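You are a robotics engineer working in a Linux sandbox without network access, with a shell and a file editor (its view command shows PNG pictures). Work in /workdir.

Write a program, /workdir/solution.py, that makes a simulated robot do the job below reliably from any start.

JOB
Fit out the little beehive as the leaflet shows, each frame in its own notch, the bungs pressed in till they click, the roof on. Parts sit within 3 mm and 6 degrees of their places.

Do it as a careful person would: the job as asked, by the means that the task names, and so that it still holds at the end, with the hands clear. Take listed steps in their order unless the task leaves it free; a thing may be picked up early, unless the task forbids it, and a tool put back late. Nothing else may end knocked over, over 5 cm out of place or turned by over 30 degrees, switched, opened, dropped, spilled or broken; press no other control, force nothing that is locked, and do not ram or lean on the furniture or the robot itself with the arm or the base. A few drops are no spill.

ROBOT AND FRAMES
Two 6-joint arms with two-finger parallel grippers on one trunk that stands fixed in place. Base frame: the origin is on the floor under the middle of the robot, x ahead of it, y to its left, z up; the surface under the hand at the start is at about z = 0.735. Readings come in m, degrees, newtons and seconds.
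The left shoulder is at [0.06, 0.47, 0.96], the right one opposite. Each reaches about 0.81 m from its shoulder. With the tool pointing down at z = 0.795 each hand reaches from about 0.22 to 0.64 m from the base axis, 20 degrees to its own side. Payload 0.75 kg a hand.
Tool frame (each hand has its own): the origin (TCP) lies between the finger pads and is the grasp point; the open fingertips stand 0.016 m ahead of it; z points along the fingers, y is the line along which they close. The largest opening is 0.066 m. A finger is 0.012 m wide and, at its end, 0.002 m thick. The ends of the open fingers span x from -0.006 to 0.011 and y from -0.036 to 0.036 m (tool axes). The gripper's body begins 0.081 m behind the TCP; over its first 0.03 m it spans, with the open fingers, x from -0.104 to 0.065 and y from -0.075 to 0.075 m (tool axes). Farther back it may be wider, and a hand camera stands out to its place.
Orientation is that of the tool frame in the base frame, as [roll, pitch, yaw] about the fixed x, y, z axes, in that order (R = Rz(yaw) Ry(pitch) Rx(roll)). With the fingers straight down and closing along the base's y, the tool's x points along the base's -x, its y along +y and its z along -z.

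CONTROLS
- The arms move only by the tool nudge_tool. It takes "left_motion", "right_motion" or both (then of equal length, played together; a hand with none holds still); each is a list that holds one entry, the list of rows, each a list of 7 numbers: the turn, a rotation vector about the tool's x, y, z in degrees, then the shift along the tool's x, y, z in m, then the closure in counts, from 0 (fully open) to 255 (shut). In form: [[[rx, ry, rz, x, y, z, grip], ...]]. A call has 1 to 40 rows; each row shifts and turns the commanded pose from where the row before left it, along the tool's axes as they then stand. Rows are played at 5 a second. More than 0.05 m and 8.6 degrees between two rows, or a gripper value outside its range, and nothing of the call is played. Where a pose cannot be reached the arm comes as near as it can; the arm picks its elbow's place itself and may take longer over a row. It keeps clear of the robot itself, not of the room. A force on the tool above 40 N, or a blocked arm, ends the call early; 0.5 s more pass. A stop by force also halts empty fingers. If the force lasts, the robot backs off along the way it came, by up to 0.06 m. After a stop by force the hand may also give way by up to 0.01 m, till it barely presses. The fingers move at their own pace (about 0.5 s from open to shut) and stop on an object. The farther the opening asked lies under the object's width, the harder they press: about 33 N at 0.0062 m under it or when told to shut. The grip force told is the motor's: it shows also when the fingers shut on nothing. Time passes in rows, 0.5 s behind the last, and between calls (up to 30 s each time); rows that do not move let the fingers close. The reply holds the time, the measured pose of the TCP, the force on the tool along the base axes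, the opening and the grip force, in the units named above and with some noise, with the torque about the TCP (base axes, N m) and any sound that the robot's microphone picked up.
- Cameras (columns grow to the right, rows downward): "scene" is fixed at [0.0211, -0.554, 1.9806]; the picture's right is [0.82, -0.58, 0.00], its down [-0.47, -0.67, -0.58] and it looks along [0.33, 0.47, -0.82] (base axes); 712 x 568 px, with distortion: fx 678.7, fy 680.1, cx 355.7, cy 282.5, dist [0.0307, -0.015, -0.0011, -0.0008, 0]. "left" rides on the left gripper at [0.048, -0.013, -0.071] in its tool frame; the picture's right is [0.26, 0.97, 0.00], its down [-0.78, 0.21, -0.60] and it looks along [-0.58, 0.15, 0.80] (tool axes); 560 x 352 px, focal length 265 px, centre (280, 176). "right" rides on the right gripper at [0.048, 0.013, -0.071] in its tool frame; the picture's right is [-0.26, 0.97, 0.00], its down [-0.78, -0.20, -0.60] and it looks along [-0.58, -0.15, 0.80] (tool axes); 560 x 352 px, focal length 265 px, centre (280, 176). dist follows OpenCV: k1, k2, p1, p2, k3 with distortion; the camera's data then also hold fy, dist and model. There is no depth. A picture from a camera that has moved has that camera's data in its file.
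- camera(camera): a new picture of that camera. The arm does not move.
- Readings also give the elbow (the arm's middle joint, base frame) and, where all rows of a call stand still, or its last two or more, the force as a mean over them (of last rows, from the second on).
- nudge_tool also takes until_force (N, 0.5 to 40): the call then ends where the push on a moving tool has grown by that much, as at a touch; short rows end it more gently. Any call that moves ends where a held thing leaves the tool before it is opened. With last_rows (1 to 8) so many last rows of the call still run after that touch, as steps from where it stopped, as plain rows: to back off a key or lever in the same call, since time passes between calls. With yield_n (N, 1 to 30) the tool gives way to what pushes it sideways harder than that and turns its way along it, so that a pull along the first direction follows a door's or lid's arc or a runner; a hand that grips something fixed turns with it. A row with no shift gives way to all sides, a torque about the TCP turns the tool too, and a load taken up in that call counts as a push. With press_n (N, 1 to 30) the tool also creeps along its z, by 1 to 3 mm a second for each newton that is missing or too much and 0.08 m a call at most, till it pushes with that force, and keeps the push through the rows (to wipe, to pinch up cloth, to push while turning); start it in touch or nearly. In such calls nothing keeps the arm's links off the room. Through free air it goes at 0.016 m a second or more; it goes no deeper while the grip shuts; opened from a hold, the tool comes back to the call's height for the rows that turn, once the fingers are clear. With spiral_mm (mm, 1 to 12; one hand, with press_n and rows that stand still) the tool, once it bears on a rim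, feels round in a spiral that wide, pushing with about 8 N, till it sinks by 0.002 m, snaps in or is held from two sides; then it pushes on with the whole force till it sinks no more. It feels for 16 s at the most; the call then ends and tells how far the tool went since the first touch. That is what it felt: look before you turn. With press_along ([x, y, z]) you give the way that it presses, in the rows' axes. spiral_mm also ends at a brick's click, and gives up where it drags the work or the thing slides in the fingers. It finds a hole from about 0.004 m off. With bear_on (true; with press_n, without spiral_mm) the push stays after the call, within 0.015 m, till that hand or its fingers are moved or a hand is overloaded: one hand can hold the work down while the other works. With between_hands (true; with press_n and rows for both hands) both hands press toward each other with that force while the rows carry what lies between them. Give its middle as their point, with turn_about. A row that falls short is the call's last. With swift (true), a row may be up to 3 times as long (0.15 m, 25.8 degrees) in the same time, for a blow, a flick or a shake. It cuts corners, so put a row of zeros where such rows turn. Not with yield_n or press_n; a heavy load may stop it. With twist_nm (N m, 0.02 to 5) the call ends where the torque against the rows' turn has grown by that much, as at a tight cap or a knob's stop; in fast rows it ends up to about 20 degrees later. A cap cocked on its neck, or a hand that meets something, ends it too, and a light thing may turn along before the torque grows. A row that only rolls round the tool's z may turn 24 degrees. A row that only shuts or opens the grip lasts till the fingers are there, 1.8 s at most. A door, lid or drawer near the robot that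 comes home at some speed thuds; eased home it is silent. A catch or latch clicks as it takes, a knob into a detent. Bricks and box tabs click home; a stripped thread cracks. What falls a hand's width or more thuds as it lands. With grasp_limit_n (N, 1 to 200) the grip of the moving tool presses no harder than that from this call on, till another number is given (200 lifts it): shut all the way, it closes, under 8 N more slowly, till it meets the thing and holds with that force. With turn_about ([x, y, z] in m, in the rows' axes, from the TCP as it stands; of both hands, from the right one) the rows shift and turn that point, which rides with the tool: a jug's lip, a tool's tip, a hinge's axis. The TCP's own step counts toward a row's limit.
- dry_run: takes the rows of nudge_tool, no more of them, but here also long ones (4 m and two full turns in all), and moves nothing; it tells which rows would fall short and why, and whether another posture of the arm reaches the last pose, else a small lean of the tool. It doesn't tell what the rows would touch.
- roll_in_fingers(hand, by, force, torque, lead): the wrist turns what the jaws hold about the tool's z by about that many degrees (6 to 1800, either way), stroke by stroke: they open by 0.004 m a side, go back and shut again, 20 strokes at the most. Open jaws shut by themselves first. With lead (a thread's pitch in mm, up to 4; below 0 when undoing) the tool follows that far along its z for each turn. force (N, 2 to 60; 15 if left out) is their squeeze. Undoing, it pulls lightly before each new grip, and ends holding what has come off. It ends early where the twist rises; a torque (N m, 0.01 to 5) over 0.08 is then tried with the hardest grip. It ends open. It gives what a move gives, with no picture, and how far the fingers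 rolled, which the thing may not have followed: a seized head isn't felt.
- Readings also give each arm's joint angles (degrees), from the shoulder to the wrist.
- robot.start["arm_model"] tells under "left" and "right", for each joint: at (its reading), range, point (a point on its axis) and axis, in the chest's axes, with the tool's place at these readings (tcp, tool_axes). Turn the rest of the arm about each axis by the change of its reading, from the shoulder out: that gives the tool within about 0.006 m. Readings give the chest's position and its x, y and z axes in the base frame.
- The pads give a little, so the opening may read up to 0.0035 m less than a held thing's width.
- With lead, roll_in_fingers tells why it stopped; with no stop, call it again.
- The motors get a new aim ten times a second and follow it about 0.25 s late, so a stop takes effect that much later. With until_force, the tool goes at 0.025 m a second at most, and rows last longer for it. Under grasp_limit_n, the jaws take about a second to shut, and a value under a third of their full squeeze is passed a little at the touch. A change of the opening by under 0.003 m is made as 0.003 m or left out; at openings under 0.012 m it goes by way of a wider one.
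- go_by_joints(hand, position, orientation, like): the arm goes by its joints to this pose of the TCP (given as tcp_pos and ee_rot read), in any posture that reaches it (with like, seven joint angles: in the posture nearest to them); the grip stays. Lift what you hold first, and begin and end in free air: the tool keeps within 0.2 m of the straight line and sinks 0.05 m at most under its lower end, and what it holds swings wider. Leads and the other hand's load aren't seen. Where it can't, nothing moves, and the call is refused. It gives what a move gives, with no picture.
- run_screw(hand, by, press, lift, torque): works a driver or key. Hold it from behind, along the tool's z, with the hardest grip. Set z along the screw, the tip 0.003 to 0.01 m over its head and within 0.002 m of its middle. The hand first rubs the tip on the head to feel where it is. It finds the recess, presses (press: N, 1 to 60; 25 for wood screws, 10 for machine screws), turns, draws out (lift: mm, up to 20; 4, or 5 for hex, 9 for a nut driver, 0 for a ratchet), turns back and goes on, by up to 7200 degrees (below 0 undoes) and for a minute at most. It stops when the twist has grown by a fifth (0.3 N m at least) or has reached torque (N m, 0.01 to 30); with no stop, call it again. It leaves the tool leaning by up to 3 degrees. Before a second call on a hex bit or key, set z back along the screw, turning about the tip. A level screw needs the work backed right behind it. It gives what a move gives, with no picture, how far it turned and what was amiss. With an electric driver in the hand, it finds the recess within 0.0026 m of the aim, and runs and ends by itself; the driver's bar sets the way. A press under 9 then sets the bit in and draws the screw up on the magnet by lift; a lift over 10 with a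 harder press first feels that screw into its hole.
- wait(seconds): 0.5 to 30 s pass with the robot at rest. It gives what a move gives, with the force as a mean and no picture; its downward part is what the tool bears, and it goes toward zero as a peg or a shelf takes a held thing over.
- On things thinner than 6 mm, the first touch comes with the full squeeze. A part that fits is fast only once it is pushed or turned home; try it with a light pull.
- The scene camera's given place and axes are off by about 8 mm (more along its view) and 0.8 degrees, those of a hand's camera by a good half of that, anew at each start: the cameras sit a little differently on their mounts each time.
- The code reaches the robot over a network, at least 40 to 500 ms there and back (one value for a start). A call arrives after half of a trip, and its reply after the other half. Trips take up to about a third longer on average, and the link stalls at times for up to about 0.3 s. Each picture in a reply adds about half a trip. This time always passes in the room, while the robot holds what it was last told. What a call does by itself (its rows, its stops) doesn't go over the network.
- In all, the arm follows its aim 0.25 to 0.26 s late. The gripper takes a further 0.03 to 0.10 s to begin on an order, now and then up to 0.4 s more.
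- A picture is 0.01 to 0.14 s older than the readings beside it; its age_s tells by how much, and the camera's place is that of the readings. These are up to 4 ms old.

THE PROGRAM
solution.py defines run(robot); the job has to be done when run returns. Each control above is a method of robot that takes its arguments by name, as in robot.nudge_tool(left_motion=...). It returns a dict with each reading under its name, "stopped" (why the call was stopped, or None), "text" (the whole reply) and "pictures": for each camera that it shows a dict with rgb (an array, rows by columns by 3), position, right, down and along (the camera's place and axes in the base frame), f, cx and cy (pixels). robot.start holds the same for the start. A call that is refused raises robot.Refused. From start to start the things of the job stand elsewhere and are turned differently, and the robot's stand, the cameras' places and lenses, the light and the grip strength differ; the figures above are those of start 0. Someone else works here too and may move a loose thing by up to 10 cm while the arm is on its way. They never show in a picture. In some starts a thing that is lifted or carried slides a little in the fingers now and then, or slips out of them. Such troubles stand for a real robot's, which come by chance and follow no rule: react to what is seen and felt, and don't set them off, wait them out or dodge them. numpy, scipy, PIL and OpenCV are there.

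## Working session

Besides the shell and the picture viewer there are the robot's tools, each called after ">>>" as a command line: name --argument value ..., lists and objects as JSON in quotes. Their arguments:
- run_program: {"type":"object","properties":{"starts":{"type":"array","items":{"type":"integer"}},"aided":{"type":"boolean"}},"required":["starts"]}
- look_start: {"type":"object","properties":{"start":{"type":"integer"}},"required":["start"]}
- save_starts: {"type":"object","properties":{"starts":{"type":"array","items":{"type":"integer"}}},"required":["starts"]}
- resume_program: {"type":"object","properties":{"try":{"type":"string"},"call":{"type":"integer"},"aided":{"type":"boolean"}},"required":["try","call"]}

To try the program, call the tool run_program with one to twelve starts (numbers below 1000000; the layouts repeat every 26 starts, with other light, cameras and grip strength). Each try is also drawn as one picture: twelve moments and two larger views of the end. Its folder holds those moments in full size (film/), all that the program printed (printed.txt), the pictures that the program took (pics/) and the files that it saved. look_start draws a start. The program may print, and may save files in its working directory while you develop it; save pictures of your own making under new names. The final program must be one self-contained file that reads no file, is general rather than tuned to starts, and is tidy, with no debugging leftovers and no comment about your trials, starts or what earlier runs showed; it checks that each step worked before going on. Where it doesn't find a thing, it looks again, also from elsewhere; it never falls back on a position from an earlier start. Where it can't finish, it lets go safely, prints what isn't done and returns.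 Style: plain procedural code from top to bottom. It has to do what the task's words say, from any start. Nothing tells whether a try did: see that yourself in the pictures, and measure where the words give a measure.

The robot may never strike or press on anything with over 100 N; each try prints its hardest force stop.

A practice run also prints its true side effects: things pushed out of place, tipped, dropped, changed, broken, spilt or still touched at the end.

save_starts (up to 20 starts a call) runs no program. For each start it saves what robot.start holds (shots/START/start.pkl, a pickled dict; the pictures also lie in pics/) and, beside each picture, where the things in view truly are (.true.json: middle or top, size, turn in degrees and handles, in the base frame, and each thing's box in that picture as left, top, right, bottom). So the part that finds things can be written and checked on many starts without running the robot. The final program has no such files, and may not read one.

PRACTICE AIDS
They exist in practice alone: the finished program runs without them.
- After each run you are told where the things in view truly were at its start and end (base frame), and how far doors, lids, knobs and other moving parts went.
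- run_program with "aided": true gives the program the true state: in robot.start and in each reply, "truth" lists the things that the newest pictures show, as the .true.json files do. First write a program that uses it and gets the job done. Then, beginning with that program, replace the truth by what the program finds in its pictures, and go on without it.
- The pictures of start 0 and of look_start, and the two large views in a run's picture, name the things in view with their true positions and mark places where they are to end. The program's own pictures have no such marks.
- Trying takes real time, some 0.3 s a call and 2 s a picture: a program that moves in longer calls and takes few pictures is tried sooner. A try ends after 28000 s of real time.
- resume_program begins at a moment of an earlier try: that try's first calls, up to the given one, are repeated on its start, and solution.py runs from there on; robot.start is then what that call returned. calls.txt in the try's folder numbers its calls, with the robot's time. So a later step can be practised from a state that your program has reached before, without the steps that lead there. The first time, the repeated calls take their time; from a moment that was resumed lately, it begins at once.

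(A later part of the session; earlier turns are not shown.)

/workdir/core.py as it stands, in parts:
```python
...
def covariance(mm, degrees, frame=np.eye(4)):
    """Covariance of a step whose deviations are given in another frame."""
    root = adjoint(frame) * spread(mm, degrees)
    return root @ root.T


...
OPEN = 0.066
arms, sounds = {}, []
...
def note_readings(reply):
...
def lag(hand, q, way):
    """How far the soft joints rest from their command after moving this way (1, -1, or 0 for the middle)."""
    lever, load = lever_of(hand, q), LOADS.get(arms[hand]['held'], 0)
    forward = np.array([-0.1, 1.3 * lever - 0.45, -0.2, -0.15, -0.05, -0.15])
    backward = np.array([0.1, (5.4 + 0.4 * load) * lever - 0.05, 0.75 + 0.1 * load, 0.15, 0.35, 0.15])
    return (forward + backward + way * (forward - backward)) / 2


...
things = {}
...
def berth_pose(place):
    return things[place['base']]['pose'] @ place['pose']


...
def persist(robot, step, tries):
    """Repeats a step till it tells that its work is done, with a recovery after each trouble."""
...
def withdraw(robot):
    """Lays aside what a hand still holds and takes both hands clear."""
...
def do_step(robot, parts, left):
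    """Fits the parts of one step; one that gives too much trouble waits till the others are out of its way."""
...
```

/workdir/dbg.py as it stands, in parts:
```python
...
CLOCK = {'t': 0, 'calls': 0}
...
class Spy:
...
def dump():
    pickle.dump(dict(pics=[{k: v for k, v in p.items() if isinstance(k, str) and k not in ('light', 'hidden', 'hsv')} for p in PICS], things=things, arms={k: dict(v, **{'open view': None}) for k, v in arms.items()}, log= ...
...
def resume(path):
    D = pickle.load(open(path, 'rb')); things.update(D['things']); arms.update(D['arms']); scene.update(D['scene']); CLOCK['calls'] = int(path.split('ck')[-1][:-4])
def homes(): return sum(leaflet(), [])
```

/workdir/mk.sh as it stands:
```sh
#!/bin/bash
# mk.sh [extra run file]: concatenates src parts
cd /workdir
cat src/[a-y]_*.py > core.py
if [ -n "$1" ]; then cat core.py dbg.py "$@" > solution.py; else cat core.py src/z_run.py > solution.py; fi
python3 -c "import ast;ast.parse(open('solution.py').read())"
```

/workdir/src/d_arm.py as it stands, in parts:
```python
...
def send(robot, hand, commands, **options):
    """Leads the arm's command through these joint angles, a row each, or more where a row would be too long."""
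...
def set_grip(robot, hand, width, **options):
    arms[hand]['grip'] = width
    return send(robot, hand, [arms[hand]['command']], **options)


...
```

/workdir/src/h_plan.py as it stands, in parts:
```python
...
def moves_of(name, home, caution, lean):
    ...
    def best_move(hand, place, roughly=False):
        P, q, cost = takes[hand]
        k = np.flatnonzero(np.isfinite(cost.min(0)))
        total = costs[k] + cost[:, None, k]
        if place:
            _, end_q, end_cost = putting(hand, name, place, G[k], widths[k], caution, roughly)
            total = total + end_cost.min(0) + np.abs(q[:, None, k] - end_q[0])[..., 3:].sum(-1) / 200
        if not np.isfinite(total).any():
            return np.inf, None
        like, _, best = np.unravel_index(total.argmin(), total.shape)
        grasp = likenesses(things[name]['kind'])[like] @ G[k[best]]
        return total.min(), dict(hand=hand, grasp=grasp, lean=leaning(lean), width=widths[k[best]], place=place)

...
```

```bash
cd /workdir && grep -n "" runs/041_start42/notes.txt | sed -n '/\[758/,$p' | cut -c1-230 | head -60; sed -n 783,795p runs/041_start42/calls.txt | cut -c1-200
```

```text
345:[758 1440s] CHECKPOINT
346:[761 1458s] confirm second bung score 0.75 n 72 strain 0.0 at [ 497.  -310.2  744.9   -0.6   -0.5   -0.3]
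347:[761 1458s] PLAN second bung right 2.913 (1, 0) [ 492.1 -301.7  767.8 -179.9  -35.7  -60.3] True
348:[763 1463s] before second bung score 0.68 n 97 strain 0.1 at [ 496.9 -309.9  744.8   -0.9   -0.4   -0.3] [-0.1  0.3 -0.1 -0.4  0.1 -0. ] opening 0.05
349:   lower 2.1 0.7 -12.4 r0.3 o0 f4 | 1.3 0.2 -8.0 r0.5 o0 f3 | -0.1 0.2 -4.5 r0.8 o0 f3 | 0.3 0.7 -1.8 r0.8 o0 f3 | 0.6 0.9 0.5 r0.7 o0 f4 (5)
350:[769 1471s] closed 0.026 0.028
351:[771 1472s] held second bung 1 score 0.84 n 68 [-1.2 -0.3  1.9 -0.1 -2.1 -0.1] width 26.0 SLID
352:[772 1480s] watch 84 [ 578.1  202.8 1007.4  165.5  -62.7  -95.4]
353:[775 1489s] base score 0.69 n 593 strain 1.6 [ 0.9 -1.2 -0.2 -0.  -0.   0.2]
354:[775 1489s] base score 0.56 n 540 strain 1.2 [ 0.6 -0.1 -0.6 -0.  -0.   0.2]
355:[775 1489s] held second bung 2 score 0.78 n 106 [ 0.   0.2 -0.5  0.   0.  -0. ] width 26.0 
356:   lower -0.1 0.9 -18.9 r0.2 o0 f4 | -0.5 0.7 -15.8 r0.2 o1 f4 | 0.1 1.5 -7.1 r0.5 o0 f2 | 1.1 1.0 -2.5 r0.8 o0 f0 | -0.3 -1.8 -2.5 r0.3 o3 f3 | -0.3 -1.9 -0.9 r0.3 o4 f2 | -0.3 -1.9 -0.9 r0.3 o6 f4 | -0.7 -2.1 -0.7 r0.4 o8 f8
357:[786 1499s] base score 0.69 n 561 strain 2.0 [ 1.1 -1.2 -0.3 -0.  -0.   0.2]
358:[786 1499s] base score 0.43 n 425 strain 0.7 [ 0.5 -0.4 -0.4 -0.1 -0.   0.2]
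359:[786 1499s] hive 2 score 0.00 n 0 [0. 0. 0. 0. 0. 0.]
360:[786 1499s] base score 0.43 n 425 strain 0.7 [ 0.5 -0.4 -0.4 -0.1 -0.   0.2]
361:[786 1499s] hive 2 score 0.00 n 0 [0. 0. 0. 0. 0. 0.]
362:[786 1499s] held second bung 1 score 0.83 n 18 [-0.3  0.1 -2.  -0.  -1.3 -0. ] width 26.0 SLID
363:[786 1499s] gate 0.012 end 0.004 heights 5.1 5.7 [1.3 1.1 5.4 0.9 0.7 0.6]
364:[786 1499s] seated second bung drop 0.004 attempt 0
365:[792 1520s] hive 2 score 0.77 n 279 [-0.3 -1.2 -0.1 -0.   0.1 -0. ]
366:[792 1520s] confirm second bung score 0.38 n 88 strain 0.1 at [566.1 -63.  863.1   0.1  -0.2  60.1]
367:[799 1547s] spot second bung 2 NOT FOUND
368:[803 1558s] spot second bung 4 NOT FOUND
369:[818 1628s] spot second bung 8 score 0.59 n 285 strain 5.1 at [566.8 -61.6 863.8  15.9   0.5   1.1]
370:[818 1628s] MISS second bung [ 1.02 -2.03  1.72] 15.87
371:[818 1628s] MISS second bung [ 1.02 -2.03  1.72] 15.87
372:   lower 0.9 0.1 -18.2 r0.4 o0 f3 | 0.2 -0.1 -13.5 r0.4 o0 f3 | 0.2 -0.0 -9.4 r0.6 o0 f3 | 0.2 -0.4 -6.8 r0.6 o1 f4 | -0.2 -0.9 -3.2 r0.5 o1 f6 | -1.1 -0.6 -2.7 r0.1 o3 f3 | -1.1 -0.7 -2.0 r0.3 o4 f10 (7)
373:[828 1658s] press 13 [11.  12.5 14.8] None height 2.0
374:   lower -0.9 -0.5 -19.2 r0.5 o0 f3 | 0.6 -0.7 -13.2 r0.2 o0 f2 | 1.5 -0.4 -9.8 r0.4 o1 f3 | 1.3 -0.5 -4.0 r0.7 o0 f2 | -0.1 -0.3 -3.4 r0.5 o2 f4 | -0.4 -0.6 -2.1 r0.3 o3 f4 | -0.7 -1.4 -1.0 r0.3 o3 f11 (7)
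375:[843 1674s] press 24 [ 8.2 11.  27. ] None height 1.0
376:   lower 0.6 0.2 -14.9 r0.4 o0 f4 | 0.1 -0.3 -13.3 r0.5 o2 f4 | 0.4 0.2 -7.7 r0.6 o1 f3 | 0.0 -0.2 -5.4 r0.5 o2 f4 | -0.2 -0.4 -3.2 r0.5 o3 f5 | -0.1 -0.3 -3.0 r0.2 o5 f4 | 0.1 -0.4 -2.9 r0.1 o7 f5 | -0.3 -1.0 -2.9 r0.2 o9 f8 
377:[859 1691s] press 27 [11.1 12.2 29.2] None height 2.9
378:   lower -0.1 0.1 -20.1 r0.4 o0 f4 | -0.1 -0.7 -15.7 r0.3 o0 f4 | 1.8 0.1 -8.1 r0.6 o0 f-2 | 0.9 -1.2 -4.7 r0.4 o0 f3 | -0.7 -0.5 -4.6 r0.1 o3 f4 | -0.2 -0.5 -2.8 r0.2 o4 f4 | 0.0 -0.9 -1.4 r0.2 o4 f6 (7)
379:[874 1706s] press 30 [12.9 14.7 28.8] None height 1.4
380:   lower 1.6 2.2 -12.4 r1.0 o0 f0 | 0.6 1.1 -9.2 r0.8 o1 f-0 | -0.0 0.5 -5.1 r0.9 o1 f0 | -2.0 -2.2 -5.6 r0.4 o4 f4 | -1.9 -0.5 -2.7 r0.1 o4 f6 (5)
381:[888 1721s] STOP stopped in row 1 (right hand): the force on the tool passed its limit at 40 N (the readings are from after the stop); the commanded pose is now the measured one []
382:[888 1721s] press 30 [-6.2 -6.  -1.7] None height 2.7
383:[889 1723s] lift short 4.021
384:   lower 0.9 2.1 -12.0 r0.7 o0 f4 | 1.0 0.0 -7.7 r0.5 o0 f3 | 0.9 -0.3 -2.4 r0.8 o0 f2 | 0.3 -0.8 -1.6 r0.7 o1 f3 | -0.3 -1.4 -0.8 r0.2 o2 f9 | -0.4 -1.4 -0.9 r0.1 o4 f7 (6)
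385:[903 1737s] press 30 [15.4 15.7 29.1] None height 0.9
386:   lower 0.9 1.5 -14.6 r0.8 o0 f2 | 0.3 0.8 -9.8 r0.9 o0 f1 | -0.5 -0.6 -8.9 r0.5 o3 f4 | -0.8 -1.3 -5.4 r0.5 o3 f4 | -0.8 -1.1 -2.9 r0.4 o4 f5 | -0.9 -1.0 -2.6 r0.4 o6 f3 | -1.3 -0.8 -2.1 r0.2 o7 f12 (7)
387:[916 1750s] press 21 [ 6.1  6.1 22.3] None height 2.1
388:   lower -1.3 -1.2 -19.2 r0.5 o0 f4 | -0.4 -0.5 -14.0 r0.3 o0 f2 | 0.3 0.5 -11.0 r0.3 o1 f3 | 0.5 -0.2 -7.9 r0.2 o2 f3 | 0.6 -0.3 -4.1 r0.2 o2 f4 | 0.9 -0.5 -1.3 r0.3 o1 f3 | 0.8 -0.6 -1.2 r0.3 o3 f5 | 0.3 -0.9 -1.3 r0.2 o4 f6
389:[931 1766s] press 21 [ 5.4  5.1 23.5] None height 1.3
390:[936 1788s] hive 2 score 0.78 n 351 [ 0.1 -1.9 -0.1  0.  -0.   0.2]
391:[936 1788s] HIVE MOVED [ 0.1 -1.6  0.   0.   0.   0.2]
392:[936 1788s] confirm second bung score 0.44 n 35 strain 0.3 at [567.4 -63.1 864.4  16.4   0.7   0.7]
393:[941 1810s] spot second bung 2 score 0.57 n 140 strain 0.8 at [566.5 -67.5 865.3   6.2   0.6  -0.4]
394:[941 1810s] MISS second bung [ 0.36 -4.46  3.54] 6.253
395:[943 1816s] hive 2 score 0.66 n 288 [ 0.1 -0.8 -0.3  0.   0.   0.1]
396:[943 1816s] confirm second bung score 0.32 n 49 strain 0.0 at [566.5 -67.6 865.5   6.3   0.7  -0.2]
397:[949 1842s] spot second bung 2 NOT FOUND
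398:[954 1865s] spot second bung 4 score 0.62 n 251 strain 3.5 at [566.7 -63.6 863.6  13.2   0.4  -0.2]
399:[954 1865s] MISS second bung [ 0.5  -1.89  1.63] 13.17
400:   lower 0.0 -0.3 -14.6 r0.3 o0 f3 | 0.0 0.1 -10.9 r0.6 o0 f3 | -0.4 0.2 -8.5 r0.5 o2 f4 | -1.1 0.3 -6.8 r0.3 o4 f7 (4)
401:[962 1883s] press 13 [ 3.5  4.  15.6] None height 6.8
402:   lower -1.2 1.0 -20.4 r0.5 o0 f4 | -0.0 -0.5 -15.9 r0.3 o0 f3 | 1.5 0.7 -8.4 r0.8 o0 f0 | 1.1 0.5 -5.0 r0.9 o0 f2 | 0.6 -1.1 -3.5 r0.7 o2 f1 | -0.3 -2.5 -2.8 r0.4 o3 f3 | -0.4 -2.9 -1.1 r0.2 o3 f9 (7)
403:[977 1899s] press 24 [12.9 15.4 27.9] None height 1.1
404:   lower 1.7 0.9 -14.5 r0.8 o0 f1 | -0.7 -0.9 -11.7 r0.4 o1 f3 | -0.5 -0.4 -8.3 r0.6 o2 f3 | -1.2 -0.9 -6.8 r0.4 o4 f3 | -1.2 -0.1 -4.2 r0.3 o5 f4 | -1.1 -0.5 -3.2 r0.3 o6 f4 | -1.1 -0.6 -3.0 r0.3 o8 f8 (7)
783 1498.1 s nudge_tool
784 1499.0 s nudge_tool
785 1499.2 s camera
786 1499.4 s camera
787 1501.0 s nudge_tool
788 1503.5 s nudge_tool
789 1512.8 s nudge_tool
790 1514.9 s nudge_tool
791 1520.2 s nudge_tool
792 1520.3 s camera
793 1530.4 s nudge_tool
794 1531.3 s nudge_tool
795 1540.0 s nudge_tool
```

```bash
cd /workdir && cat > x14.py <<'E'
def run(robot):
    robot = Spy(robot); resume('/workdir/runs/041_start42/ck758.pkl'); note_readings(robot.wait(seconds=.5)); CLOCK['calls'] = 790
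    for h, a in arms.items():
        a['command'] = a['q'] - lag(h, a['q'], 0); a['grip'] = min(a['width'], OPEN)
    home = [p for p in homes() if p[0] == 'second bung'][0][2]
    T = berth_pose(home)
    things['second bung'].update({'pose': T, 'on hive': True, 'last': T[:3, 3], 'doubt': covariance([2, 2, 5], 3)})
    left = ['second bung', 'roof']
    try:
        for n in list(left):
            do_step(robot, [p for p in homes() if p[0] == n], left)
        print('left', left); persist(robot, lambda: withdraw(robot), 3)
    finally: dump()
E
./mk.sh x14.py
```

```text
(no output)
```

>>> resume_program --try "041_start42" --call 790

```text
start 42: the program ran to its end; ended at 1888 s after 220 calls; force stops 0; side effects: none; picture: runs/042_start42/film.png
truly, at the start (base frame, m): mating hive box middle [0.526, 0.015, 0.802], turned -90.0 degrees; honey frame middle [0.633, 0.358, 0.785], turned -90.0 degrees; foundation frame middle [0.633, 0.202, 0.785], turned -90.0 degrees; brood frame middle [0.633, 0.41, 0.785], turned -90.0 degrees; foundation frame middle [0.633, 0.254, 0.785], turned -90.0 degrees; honey frame middle [0.633, 0.306, 0.785], turned -90.0 degrees; queen excluder middle [0.455, -0.17, 0.787], turned -90.0 degrees; frame feeder middle [0.455, -0.235, 0.786], turned -90.0 degrees; landing board middle [0.42, -0.36, 0.754], turned -90.0 degrees; entrance block middle [0.49, -0.37, 0.766], turned -90.0 degrees; crown board middle [0.419, 0.294, 0.757], turned -38.0 degrees; hive roof middle [0.623, -0.282, 0.773], turned -90.0 degrees; feed hole bung middle [0.485, -0.3, 0.755], turned -90.0 degrees; feed hole bung middle [0.36, -0.407, 0.746], turned 166.0 degrees
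truly, at the end (base frame, m): mating hive box middle [0.527, 0.014, 0.802], turned -90.0 degrees; landing board middle [0.451, 0.015, 0.766], turned -89.0 degrees; entrance block middle [0.484, 0.015, 0.788], turned 90.0 degrees; hive roof middle [0.557, 0.014, 0.884], turned -90.0 degrees
left []
```

```bash
cd /workdir && grep -v "   lower" runs/042_start42/notes.txt | cut -c1-200 | head -90
```

```text
[794 1537s] hive 2 score 0.67 n 288 [ 0.1 -2.4  0.3  0.   0.  -0. ]
[794 1537s] HIVE MOVED [ 0.1 -2.1  0.   0.   0.   0. ]
[794 1537s] confirm second bung score 0.40 n 94 strain 0.3 at [566.7 -65.  864.    0.3   0.2   0.2]
[798 1545s] spot second bung 2 score 0.71 n 145 strain 0.4 at [565.9 -57.  866.4  31.3  -2.7  11.3]
[798 1545s] MISS second bung [0.62 1.98 3.11] 31.43
[800 1552s] hive 2 score 0.72 n 300 [-0.1  0.4 -0.1  0.   0.  -0. ]
[800 1552s] confirm second bung score 0.67 n 70 strain 0.1 at [565.8 -57.7 866.4  30.8  -2.4  11.7]
[800 1552s] MISS second bung [0.61 1.45 3.17] 30.9
[800 1552s] PLAN second bung right 8.174 (1, 0) [ 567.3  -75.5  886.3 -173.1  -40.3   84.4] False
[804 1574s] before second bung score 0.63 n 108 strain 0.0 at [566.  -57.7 866.2  30.4  -2.4  12. ] [ 0.2 -0.2 -0.1 -0.4  0.1  0.2] opening 0.044
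[809 1581s] closed 0.0265 0.028
[811 1582s] held second bung 1 score 0.60 n 88 [ 0.5 -0.5  0.2 -0.1 -0.1 -0. ] width 26.5 
[813 1589s] held second bung 1 score 0.61 n 88 [-0.3 -0.3 -0.1 -0.   0.5 -0. ] width 26.5 
[822 1597s] held second bung 1 score 0.70 n 83 [-0.  -0.1 -0.  -0.   0.2  0. ] width 26.0 
[822 1597s] gate 0.006 end -0.002 heights -1.6 -1.5 [ 0.7 -0.2 -1.5 -0.2 -0.1 -0.2]
[822 1597s] centre [-0.56 -0.45  0.  ]
[822 1597s] seated second bung drop 0 attempt 0
[826 1604s] confirm second bung score 0.75 n 69 strain 0.3 at [ 460.7 -244.8  743.7   -0.2    0.7   58.3]
[826 1604s] PLAN second bung right 2.889 (1, 0) [ 454.2 -237.6  767.   179.2  -35.3  -46.3] True
[829 1616s] before second bung score 0.75 n 97 strain 0.4 at [ 461.  -244.3  743.     0.1    0.8   58.3] [ 0.7 -0.  -1.1  0.3  0.1  0. ] opening 0.05
[836 1624s] closed 0.0262 0.028
[838 1626s] held second bung 1 score 0.80 n 68 [-0.6 -0.2 -0.1 -0.   0.  -0. ] width 26.2 
[839 1633s] watch 77 [543.8 170.7 968.6  96.    2.8   6.6]
[843 1644s] base score 0.64 n 564 strain 0.8 [-0.4  0.6 -0.9  0.1  0.  -0. ]
[843 1644s] base score 0.75 n 511 strain 0.8 [-0.  -0.  -0.7 -0.   0.  -0.1]
[843 1644s] held second bung 2 score 0.63 n 107 [-0.1  0.1 -0.3 -0.   0.1 -0. ] width 26.2 
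[853 1653s] base score 0.69 n 525 strain 0.9 [ 0.2  0.2 -0.8  0.1  0.   0.2]
[853 1653s] base score 0.74 n 403 strain 2.3 [ 0.5 -0.5 -1.2 -0.1 -0.   0.2]
[853 1653s] held second bung 2 score 0.76 n 91 [-0.1  0.   0.1 -0.  -0.1 -0. ] width 26.2 
[853 1653s] gate 0.012 end 0.004 heights 4.2 4.5 [-0.3 -0.   4.3  0.4 -0.2 -0.2]
[853 1653s] centre [-0.11  0.24 -0.  ]
[853 1653s] seated second bung drop 0.004 attempt 0
[859 1671s] hive 2 score 0.74 n 146 [-0.6  0.6  0.1  0.   0.  -0. ]
[859 1671s] confirm second bung score 0.74 n 97 strain 0.7 at [567.5 -64.8 864.1   0.1  -0.7 105.1]
[859 1671s] MISS second bung [ 1.57 -0.18  2.48] 0.6704
[859 1671s] MISS second bung [ 1.57 -0.18  2.48] 0.6704
[869 1685s] press 13 [-3.3 -5.  14.1] None height 3.8
[884 1700s] press 24 [12.5 13.2 25.7] None height 0.5
[897 1714s] press 27 [18.  15.8 22.8] snap height 2.2
[912 1730s] press 21 [12.3 10.4 22. ] None height -1.6
[927 1746s] press 21 [ 9.6  8.1 23.9] None height -1.7
[928 1748s] CHECKPOINT
[930 1756s] confirm roof score 0.76 n 586 strain 1.2 at [ 635.  -291.   743.5    0.1   -0.3 -179.7]
[930 1756s] PLAN roof right 5.007 (1, 0) [ 635.4 -314.9  794.9 -179.5  -59.9   89.9] True
[933 1768s] before roof score 0.65 n 333 strain 0.7 at [ 634.7 -291.2  743.6    0.1   -0.2 -179.6] [ 0.4  0.2 -1.  -0.1  0.   0.1] opening 0.038
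[938 1774s] closed 0.0156 0.016
[940 1776s] held roof 1 score 0.58 n 300 [-0.9 -0.1  0.7  0.8  0.6 -0.3] width 15.6 
[941 1783s] watch 120 [ 344.6  -43.   987.8 -129.8   24.1  -90.9]
[945 1799s] base score 0.68 n 353 strain 0.8 [ 0.7  0.4  0.7  0.  -0.1  0.1]
[945 1799s] base score 0.00 n 0 strain 0.0 [0. 0. 0. 0. 0. 0.]
[945 1799s] held roof 1 score 0.75 n 478 [-0.  -0.2 -0.8 -0.9 -0.4 -0.4] width 15.6 
[954 1807s] base score 0.75 n 347 strain 0.7 [ 0.3  0.4 -0.6 -0.   0.  -0.1]
[954 1807s] base score 0.00 n 0 strain 0.0 [0. 0. 0. 0. 0. 0.]
[954 1807s] held roof 1 score 0.71 n 426 [ 1.  -0.1 -0.6  0.8  0.4  0.2] width 15.6 
[954 1807s] gate 0.033 end 0.025 heights 22.1 25.7 [ 1.4  0.6 23.9  0.1 -1.2  0.3]
[966 1817s] base score 0.72 n 248 strain 0.4 [ 0.3  0.2 -0.4  0.   0.  -0.1]
[966 1817s] base score 0.00 n 0 strain 0.0 [0. 0. 0. 0. 0. 0.]
[966 1817s] held roof 1 score 0.75 n 440 [-0.1 -0.1  0.3  0.3  0.5 -0. ] width 15.6 
[966 1817s] gate 0.009 end 0.0018 heights 0.3 3.5 [-0.7 -1.9  1.9 -0.5 -0.3  0.7]
[966 1817s] centre [-0.66 -1.86 -0.  ]
[967 1819s] centre [-0.8  -1.92 -0.  ]
[968 1820s] centre [-0.57 -1.91 -0.  ]
[969 1820s] centre [-0.26 -1.61 -0.  ]
[970 1821s] centre [ 1.07 -0.2  -0.  ]
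[971 1822s] centre [ 1.37  0.56 -0.  ]
[983 1834s] base score 0.79 n 352 strain 0.6 [ 0.3  0.3 -0.5 -0.   0.  -0.1]
[983 1834s] base score 0.00 n 0 strain 0.0 [0. 0. 0. 0. 0. 0.]
[983 1834s] held roof 1 score 0.75 n 434 [ 0.3 -0.1 -0.4 -0.4 -0.2  0.5] width 15.6 
[983 1834s] gate 0.033 end 0.025 heights 17.9 24.1 [ 0.5  1.2 21.   0.8 -0.9 -0.5]
[997 1845s] base score 0.72 n 249 strain 0.5 [ 0.3  0.3 -0.4  0.   0.  -0.1]
[997 1845s] base score 0.00 n 0 strain 0.0 [0. 0. 0. 0. 0. 0.]
[997 1845s] held roof 1 score 0.76 n 439 [ 0.2 -0.1  0.4  0.1  0.5 -0. ] width 15.6 
[997 1845s] gate 0.009 end 0.0018 heights 1.0 3.0 [-0.4 -0.9  2.  -0.3 -0.2  0.3]
[997 1845s] centre [-0.36 -0.91 -0.  ]
[998 1847s] centre [-0.17 -0.92 -0.  ]
[999 1848s] centre [-0.25 -1.36 -0.  ]
[1000 1849s] centre [-0.12 -1.17 -0.  ]
[1001 1850s] centre [ 0.02 -0.87 -0.  ]
[1001 1850s] seated roof drop 0.0018 attempt 1
[1008 1878s] hive 2 score 0.82 n 89 [-0.2  0.5 -0.   0.   0.   0. ]
[1008 1878s] confirm roof score 0.59 n 659 strain 0.3 at [ 567.     5.   854.7    0.3   -0.4 -179.8]
[1008 1878s] MISS roof [1.41 0.45 0.91] 0.5144
[1008 1878s] MISS roof [1.41 0.45 0.91] 0.5144
[1008 1878s] CHECKPOINT
```

View /workdir/runs/042_start42/film.png

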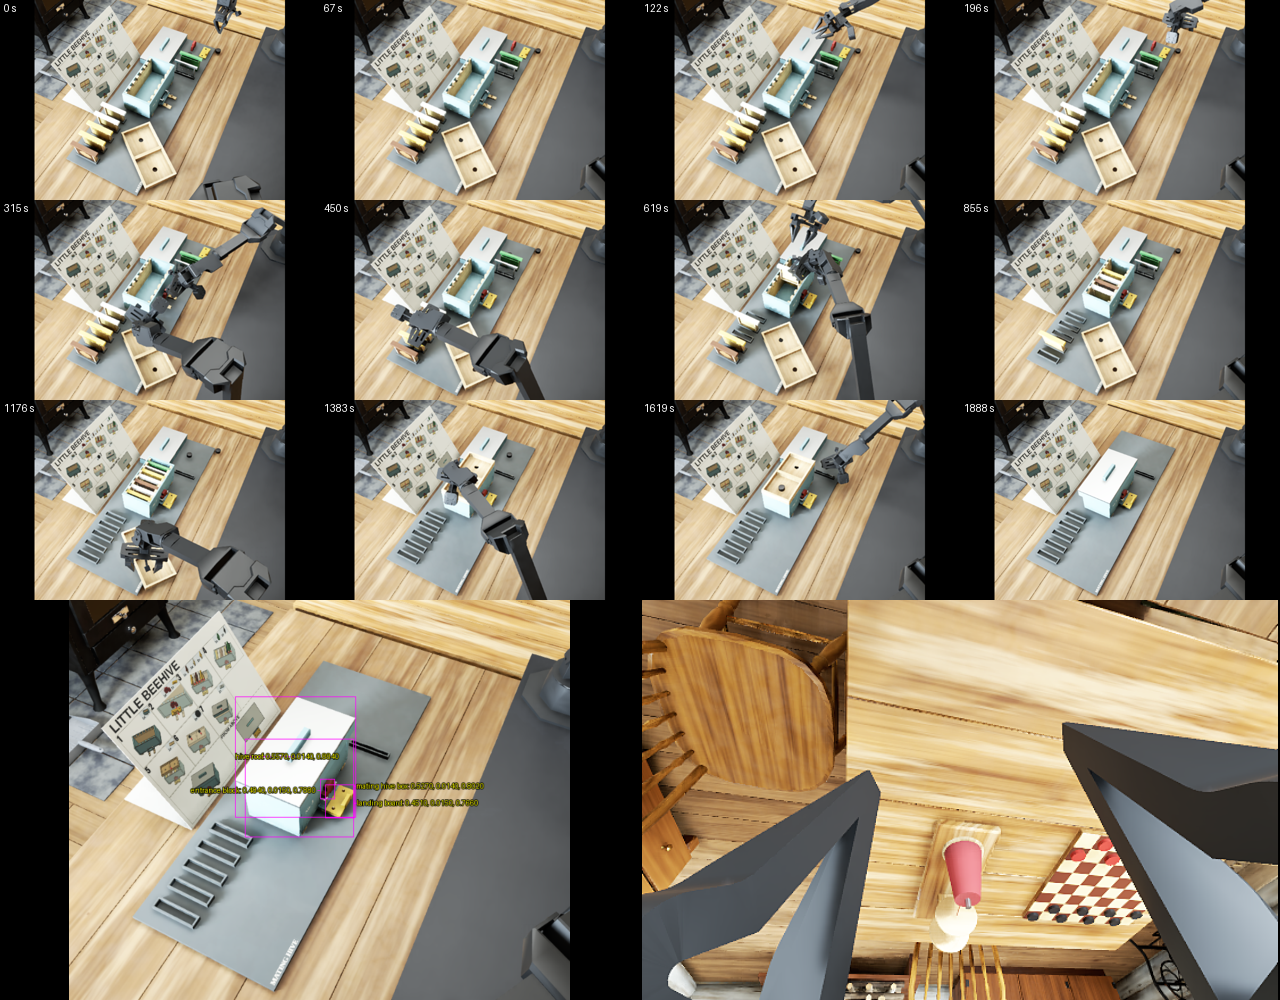

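```bash
cd /workdir && cp -r src v/src_bak8 && cat > mk.sh <<'E'
#!/bin/bash
# mk.sh [extra run files]: with files, a debugging build; without, the clean program
cd /workdir
cat src/[a-y]_*.py > core.py
if [ -n "$1" ]; then cat core.py dbg.py "$@" > solution.py; else grep -v '#D$' core.py > solution.py; fi
python3 -c "import ast;ast.parse(open('solution.py').read())"
E
./mk.sh && wc solution.py && grep -n "note(\|TRACE\|trace\|checkpoint\|#D" solution.py; python3 -m pyflakes solution.py 2>&1 | head; python3 - <<'E'
import ast,re
s=open('/workdir/solution.py').read()
t=ast.parse(s)
names=[n.name for n in t.body if isinstance(n,(ast.FunctionDef,ast.ClassDef))]
for n in t.body:
    if isinstance(n,ast.Assign):
        for x in ast.walk(n.targets[0]):
            if isinstance(x,ast.Name): names.append(x.id)
used=[x.id for x in ast.walk(t) if isinstance(x,ast.Name) and isinstance(x.ctx,ast.Load)]
print('unused top', [n for n in names if n not in used])
for f in ast.walk(t):
    if isinstance(f,ast.FunctionDef):
        st={x.id for x in ast.walk(f) if isinstance(x,ast.Name) and isinstance(x.ctx,ast.Store)}|{a.arg for a in f.args.args}
        ld={x.id for x in ast.walk(f) if isinstance(x,ast.Name) and isinstance(x.ctx,ast.Load)}
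        u=st-ld-{'_'}
        if u: print(f.name,u)
print(max(map(len,s.split('\n'))), sum(len(l)>130 for l in s.split('\n')))
print([ (i+1,l) for i,l in enumerate(s.split('\n')) if l.startswith('# ---') and (s.split('\n')[i-1] or s.split('\n')[i-2])])
E
grep -n "options" solution.py | head -20
```

```text
 1841 11907 93945 solution.py
971:        if len(kept) < count and all(np.linalg.norm(T[:3, 3] - other[:3, 3]) > 0.012 or np.trace(T[:3, :3].T @ other[:3, :3]) < 2.8
python3.13: No module named pyflakes
unused top ['run']
moves_of {'P'}
best_move {'P'}
146 23
[(1169, '# ---------------------------------------------------------------- choosing grasps and ways'), (1390, '# ---------------------------------------------------------------- taking and putting'), (1696, '# ---------------------------------------------------------------- the job')]
510:def send(robot, hand, commands, **options):
523:        reply = note_readings(robot.nudge_tool(**{hand + '_motion': [rows[first:first + 40]]}, **options))
565:def set_grip(robot, hand, width, **options):
567:    return send(robot, hand, [arms[hand]['command']], **options)
1025:        blinds, options = screens() + [(MODELS[other], U) for other, _, U in stands if U is not T], {}
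1029:            options[kind] = 3 + mean_of(tinted(colours, kind) + (kind == 'brood') * (200 - colours[:, 2]) / 50), fit
1030:        if max(fit['score'] for _, fit in options.values()) > 0.5:
1031:            found.append(options)
1033:    shares = [[options.get(things[name]['kind'], [0])[0] for name in names] for options in found]
1365:    options = []
1373:        options.append((total.min(), q[0, k], likenesses(things[name]['kind'])[like] @ G[grasp], widths[grasp]))
1374:    cost, *plan = min(options, key=lambda option: option[0], default=[np.inf])
1678:    options = [(hand, *putting(hand, name, home, G, widths, 0.6)) for hand in HANDS]
1679:    hand, P, _, cost = min(options, key=lambda option: option[3].min())
```

```bash
cd /workdir && python3 - <<'E'
import re,glob
def sub(f,a,b,n=1):
    s=open(f).read(); assert s.count(a)>=1,(f,a); open(f,'w').write(s.replace(a,b))
sub('src/d_arm.py','def send(robot, hand, commands, **options):','def send(robot, hand, commands):')
sub('src/d_arm.py',"[rows[first:first + 40]]}, **options))","[rows[first:first + 40]]}))")
sub('src/d_arm.py','def set_grip(robot, hand, width, **options):','def set_grip(robot, hand, width):')
sub('src/d_arm.py',"return send(robot, hand, [arms[hand]['command']], **options)","send(robot, hand, [arms[hand]['command']])")
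sub('src/h_plan.py',"        P, q, cost = takes[hand]\n","        _, q, cost = takes[hand]\n")
for f in sorted(glob.glob('src/*.py')):
    s=open(f).read().strip('\n')+'\n'
    if not f.endswith('j_job.py'): s+='\n\n'
    open(f,'w').write(s)
E
grep -n "set_grip" src/*.py; ./mk.sh; awk 'length>130 {print FILENAME": "FNR": "length}' solution.py; grep -n -B3 -A2 "^# ------" solution.py | head -80
```

```text
src/d_arm.py:155:def set_grip(robot, hand, width):
src/i_move.py:125:    set_grip(robot, hand, 0)
src/i_move.py:128:        set_grip(robot, hand, opening_for(name, P, width, (0.016, 0.012, 0.007)))
src/i_move.py:131:        set_grip(robot, other, 0.04)
src/i_move.py:212:    set_grip(robot, hand, opening_for(name, shift(-0.002 * Z) @ P, thing['width'], (0.012, 0.009, 0.007, 0.005, 0.004)))
solution.py: 357: 131
solution.py: 368: 135
solution.py: 378: 139
solution.py: 406: 135
solution.py: 765: 132
solution.py: 847: 131
solution.py: 885: 139
solution.py: 906: 133
solution.py: 946: 138
solution.py: 971: 131
solution.py: 994: 132
solution.py: 997: 134
solution.py: 1028: 134
solution.py: 1062: 138
solution.py: 1079: 136
solution.py: 1119: 146
solution.py: 1251: 133
solution.py: 1289: 131
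solution.py: 1304: 141
solution.py: 1340: 143
solution.py: 1407: 135
solution.py: 1535: 131
solution.py: 1709: 136
16-X, Y, Z = np.eye(3)
17-
18-
19:# ---------------------------------------------------------------- poses
20-
21-def turn(axis, degrees):
--
85-    return np.linalg.norm(step[..., :3], axis=-1), np.degrees(np.linalg.norm(step[..., 3:], axis=-1))
86-
87-
88:# ---------------------------------------------------------------- shapes of the kit
89-
90-def box(x0, x1, y0, y1, z0, z1):
--
241-          for kind, solids in SOLIDS.items()}
242-
243-
244:# ---------------------------------------------------------------- fitting shapes to pictures
245-
246-def project(picture, points):
--
408-    return max((refine(views, start, expected, doubt, (10, 8, 5, 3, 2, 2)) for start in starts), key=merit)
409-
410-
411:# ---------------------------------------------------------------- the arms
412-
413-HANDS = ('left', 'right')
--
577-        arm['command'] = arm['q'] - lag(hand, arm['q'], 0)
578-
579-
580:# ---------------------------------------------------------------- keeping clear of the room
581-
582-things = {}
--
710-        travel(robot, hand, resting)
711-
712-
713:# ---------------------------------------------------------------- looking, and calibrating on the hive
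714-
715-BOARD_TOP, BOARD_THICKNESS = 0.744, 0.009
--
869-    raise Trouble('the %s arm could not be calibrated' % hand)
870-
871-
872:# ---------------------------------------------------------------- finding the parts
873-
874-# Hue, how far it may be off, least and most saturation.
--
1167-        raise Trouble('the %s was not found' % name)
1168-
1169-
1170:# ---------------------------------------------------------------- choosing grasps and ways
1171-
1172-PAD = np.array([0.0032, 0, 0.012])
--
1389-            [('roof', 'roof', berth('hive', shift([0, 0, 0.1098]), (0.033, 0.009), drops=(0.0018,), slack=0.0014, loose=True))]]
1390-
1391-
1392:# ---------------------------------------------------------------- taking and putting
1393-
1394-def pad_of(T):
--
1696-        raise Trouble('the %s does not click in' % name)
1697-
1698-
1699:# ---------------------------------------------------------------- the job
1700-
1701-def is_home(name, home):
```

```bash
cd /workdir && cp solution.py v/before_wrap.py && python3 - <<'E'
import glob
def wrap(line):
    # break at the last comma or keyword inside brackets before column 124
    stack, best, quote = [], None, None
    for i, c in enumerate(line):
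        if quote:
            if c == quote: quote = None
            continue
        if c in '\'"': quote = c
        elif c in '([{': stack.append(i)
        elif c in ')]}':
            if stack: stack.pop()
        elif c == ' ' and stack and 60 < i <= 126 and (line[i-1] == ',' or line[i+1:].startswith(('for ', 'or ', 'and ', '+ ', 'if '))):
            score = i - 25 * len(stack) + 25 * line[i+1:].startswith('for ')
            if best is None or score > best[0]: best = (score, i, stack[-1])
    if best is None: return None
    _, i, col = best
    new = ' ' * (col + 1) + line[i+1:]
    return None if len(new) > 130 else line[:i] + '\n' + new
for f in sorted(glob.glob('src/*.py')):
    out = []
    for l in open(f).read().split('\n'):
        if len(l) > 130 and not l.endswith('#D'):
            print(f); print('OLD', l, sep='\n'); w = wrap(l); print(w)
        out.append(l)
E
```

```text
src/c_vision.py
OLD
        found = [edge_offsets(picture, model, T, index, reach) for (picture, model, _), index in zip(views, indices) if len(index)]
        found = [edge_offsets(picture, model, T, index, reach) for (picture, model, _), index in zip(views, indices)
                 if len(index)]
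src/c_vision.py
OLD
    return dict(pose=T, doubt=np.linalg.inv(information), score=score, count=len(offset), strain=(away + step) @ prior @ (away + step))
    return dict(pose=T, doubt=np.linalg.inv(information), score=score, count=len(offset), strain=(away + step) @ prior @ (away
                                                                                                                          + step))
src/c_vision.py
OLD
        maps = [cv2.GaussianBlur(strength * np.maximum(np.cos(angle - k * np.float32(np.pi / 6)), 0) ** 6, (0, 0), 0.8) for k in range(12)]
        maps = [cv2.GaussianBlur(strength * np.maximum(np.cos(angle - k * np.float32(np.pi / 6)), 0) ** 6, (0, 0), 0.8)
                for k in range(12)]
src/c_vision.py
OLD
    scores = sum(rough_scores(picture, model, poses, shown(picture, model, expected, screens), 4) for picture, model, screens in views)
    scores = sum(rough_scores(picture, model, poses, shown(picture, model, expected, screens), 4)
                 for picture, model, screens in views)
src/f_look.py
OLD
        x, y, yaw = (v.ravel() for v in np.meshgrid(np.arange(0.4, 0.7, 0.007), np.arange(-0.3, 0.3, 0.007), np.arange(-16, 17, 4)))
        x, y, yaw = (v.ravel() for v in np.meshgrid(np.arange(0.4, 0.7, 0.007), np.arange(-0.3, 0.3, 0.007),
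                                                    np.arange(-16, 17, 4)))
src/f_look.py
OLD
            fit = search([(picture, MODELS['hive'], ())], things['hive']['pose'], jacobian @ doubt @ jacobian.T + 25 * noise, 8000)
            fit = search([(picture, MODELS['hive'], ())], things['hive']['pose'], jacobian @ doubt @ jacobian.T + 25 * noise,
                         8000)
src/g_find.py
OLD
         **{kind: [(UPRIGHT, 180)] + [(turn(0, tilt), 360) for tilt in (90, 20, 43, 66, 108)] for kind in (*FRAMES, 'excluder', 'feeder')}}
         **{kind: [(UPRIGHT, 180)] + [(turn(0, tilt), 360) for tilt in (90, 20, 43, 66, 108)]
            for kind in (*FRAMES, 'excluder', 'feeder')}}
src/g_find.py
OLD
    shares = [free_share(model_of(name), apply(inverse(things[name]['pose']), [eye])[0], apply(inverse(things[name]['pose']), spots))
    shares = [free_share(model_of(name), apply(inverse(things[name]['pose']), [eye])[0], apply(inverse(things[name]['pose']),
                                                                                               spots))
src/g_find.py
OLD
    return np.vstack([colours_at(picture, points)[in_sight(picture, points) & unscreened(inverse(picture['view'])[:3, 3], points, blinds)]
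    return np.vstack([colours_at(picture, points)[in_sight(picture, points) & unscreened(inverse(picture['view'])[:3, 3],
                                                                                         points, blinds)]
src/g_find.py
OLD
        if len(kept) < count and all(np.linalg.norm(T[:3, 3] - other[:3, 3]) > 0.012 or np.trace(T[:3, :3].T @ other[:3, :3]) < 2.8
        if len(kept) < count and all(np.linalg.norm(T[:3, 3] - other[:3, 3]) > 0.012
                                     or np.trace(T[:3, :3].T @ other[:3, :3]) < 2.8
src/g_find.py
OLD
        fit = search(views, T, covariance([5, 5, 4], [8, 8, 12], shift(middle_of(kind)) @ pose(T[:3, :3].T)), 1 + 1000 * keep, keep)
        fit = search(views, T, covariance([5, 5, 4], [8, 8, 12], shift(middle_of(kind)) @ pose(T[:3, :3].T)), 1 + 1000 * keep,
                     keep)
src/g_find.py
OLD
        if -0.006 < room < 0.006 and buried < 0.2 and mean_of(tinted(core_colours(pictures, kind, fit['pose'], blinds), kind)) > 0.35:
        if -0.006 < room < 0.006 and buried < 0.2 and mean_of(tinted(core_colours(pictures, kind, fit['pose'], blinds),
                                                                     kind)) > 0.35:
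src/g_find.py
OLD
            fit = refine([(picture, MODELS[kind], blinds) for picture in pictures], T, T, covariance([2, 2, 1], 1.5), (5, 5, 3, 2, 2))
            fit = refine([(picture, MODELS[kind], blinds) for picture in pictures], T, T, covariance([2, 2, 1], 1.5),
                         (5, 5, 3, 2, 2))
src/g_find.py
OLD
    wanted, chosen = 0.3 ** sum((seen_from(picture, points, blinds) for picture in pictures if 'q' in picture), np.zeros(len(points))), []
    wanted, chosen = 0.3 ** sum((seen_from(picture, points, blinds) for picture in pictures if 'q' in picture),
                                np.zeros(len(points))), []
src/g_find.py
OLD
    return sorted((name for name, thing in things.items() if thing['pose'] is None), key=lambda name: order.index(things[name]['kind']))
    return sorted((name for name, thing in things.items() if thing['pose'] is None),
                  key=lambda name: order.index(things[name]['kind']))
src/g_find.py
OLD
        if 'last' in things[name] and not things[name]['on hive'] and np.linalg.norm(apply(picture['view'], [things[name]['pose'][:3, 3]])) < 0.4:
        if 'last' in things[name] and not things[name]['on hive'] and np.linalg.norm(apply(picture['view'],
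                                                                                           [things[name]['pose'][:3, 3]])) < 0.4:
src/h_plan.py
OLD
    room = np.concatenate([room_around(apply(P[first:first + 300], points), pad, (name,), 0.008) for first in range(0, len(P), 300)])
    room = np.concatenate([room_around(apply(P[first:first + 300], points), pad, (name,), 0.008)
                           for first in range(0, len(P), 300)])
src/h_plan.py
OLD
    spots = ground(np.c_[random.uniform(0.22, 0.5, count), random.uniform(-0.4, 0.4, count) * random.uniform(0.2, 1, count)], name)
    spots = ground(np.c_[random.uniform(0.22, 0.5, count), random.uniform(-0.4, 0.4, count) * random.uniform(0.2, 1, count)],
                   name)
src/h_plan.py
OLD
    return [place for place in places if room_around(apply(berth_pose(place), model_of(name)['points'])[None], 0, (name, 'hive'))[0] > 0.004]
    return [place for place in places if room_around(apply(berth_pose(place), model_of(name)['points'])[None], 0,
                                                     (name, 'hive'))[0] > 0.004]
src/h_plan.py
OLD
        rough = [min(best_move(hand, place, True)[0] for hand in HANDS) + min(onward(hand, place, True) for hand in HANDS) for place in places]
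        rough = [min(best_move(hand, place, True)[0] for hand in HANDS) + min(onward(hand, place, True) for hand in HANDS)
                 for place in places]
src/i_move.py
OLD
    step = lsq_linear(np.vstack([motions_of(hand, point) / scale[:, None], np.eye(6)]), np.r_[np.r_[move, twist] / scale, np.zeros(6)],
    step = lsq_linear(np.vstack([motions_of(hand, point) / scale[:, None], np.eye(6)]), np.r_[np.r_[move, twist] / scale,
                                                                                              np.zeros(6)],
src/i_move.py
OLD
            scores[number] *= len(shown(picture, model, T, screens(name, base) + [(model_of(name), tool @ things[name]['in tool']),
            scores[number] *= len(shown(picture, model, T, screens(name, base)
                                        + [(model_of(name), tool @ things[name]['in tool']),
src/j_job.py
OLD
    return np.hypot(aside, 0.85 * max(miss[2], 0)) < (0.0025 if kind in ('crown', 'roof') else 0.003) and miss[2] > -0.007 and angle < 5
    return np.hypot(aside, 0.85 * max(miss[2], 0)) < (0.0025 if kind in ('crown',
                                                                         'roof') else 0.003) and miss[2] > -0.007 and angle < 5
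```

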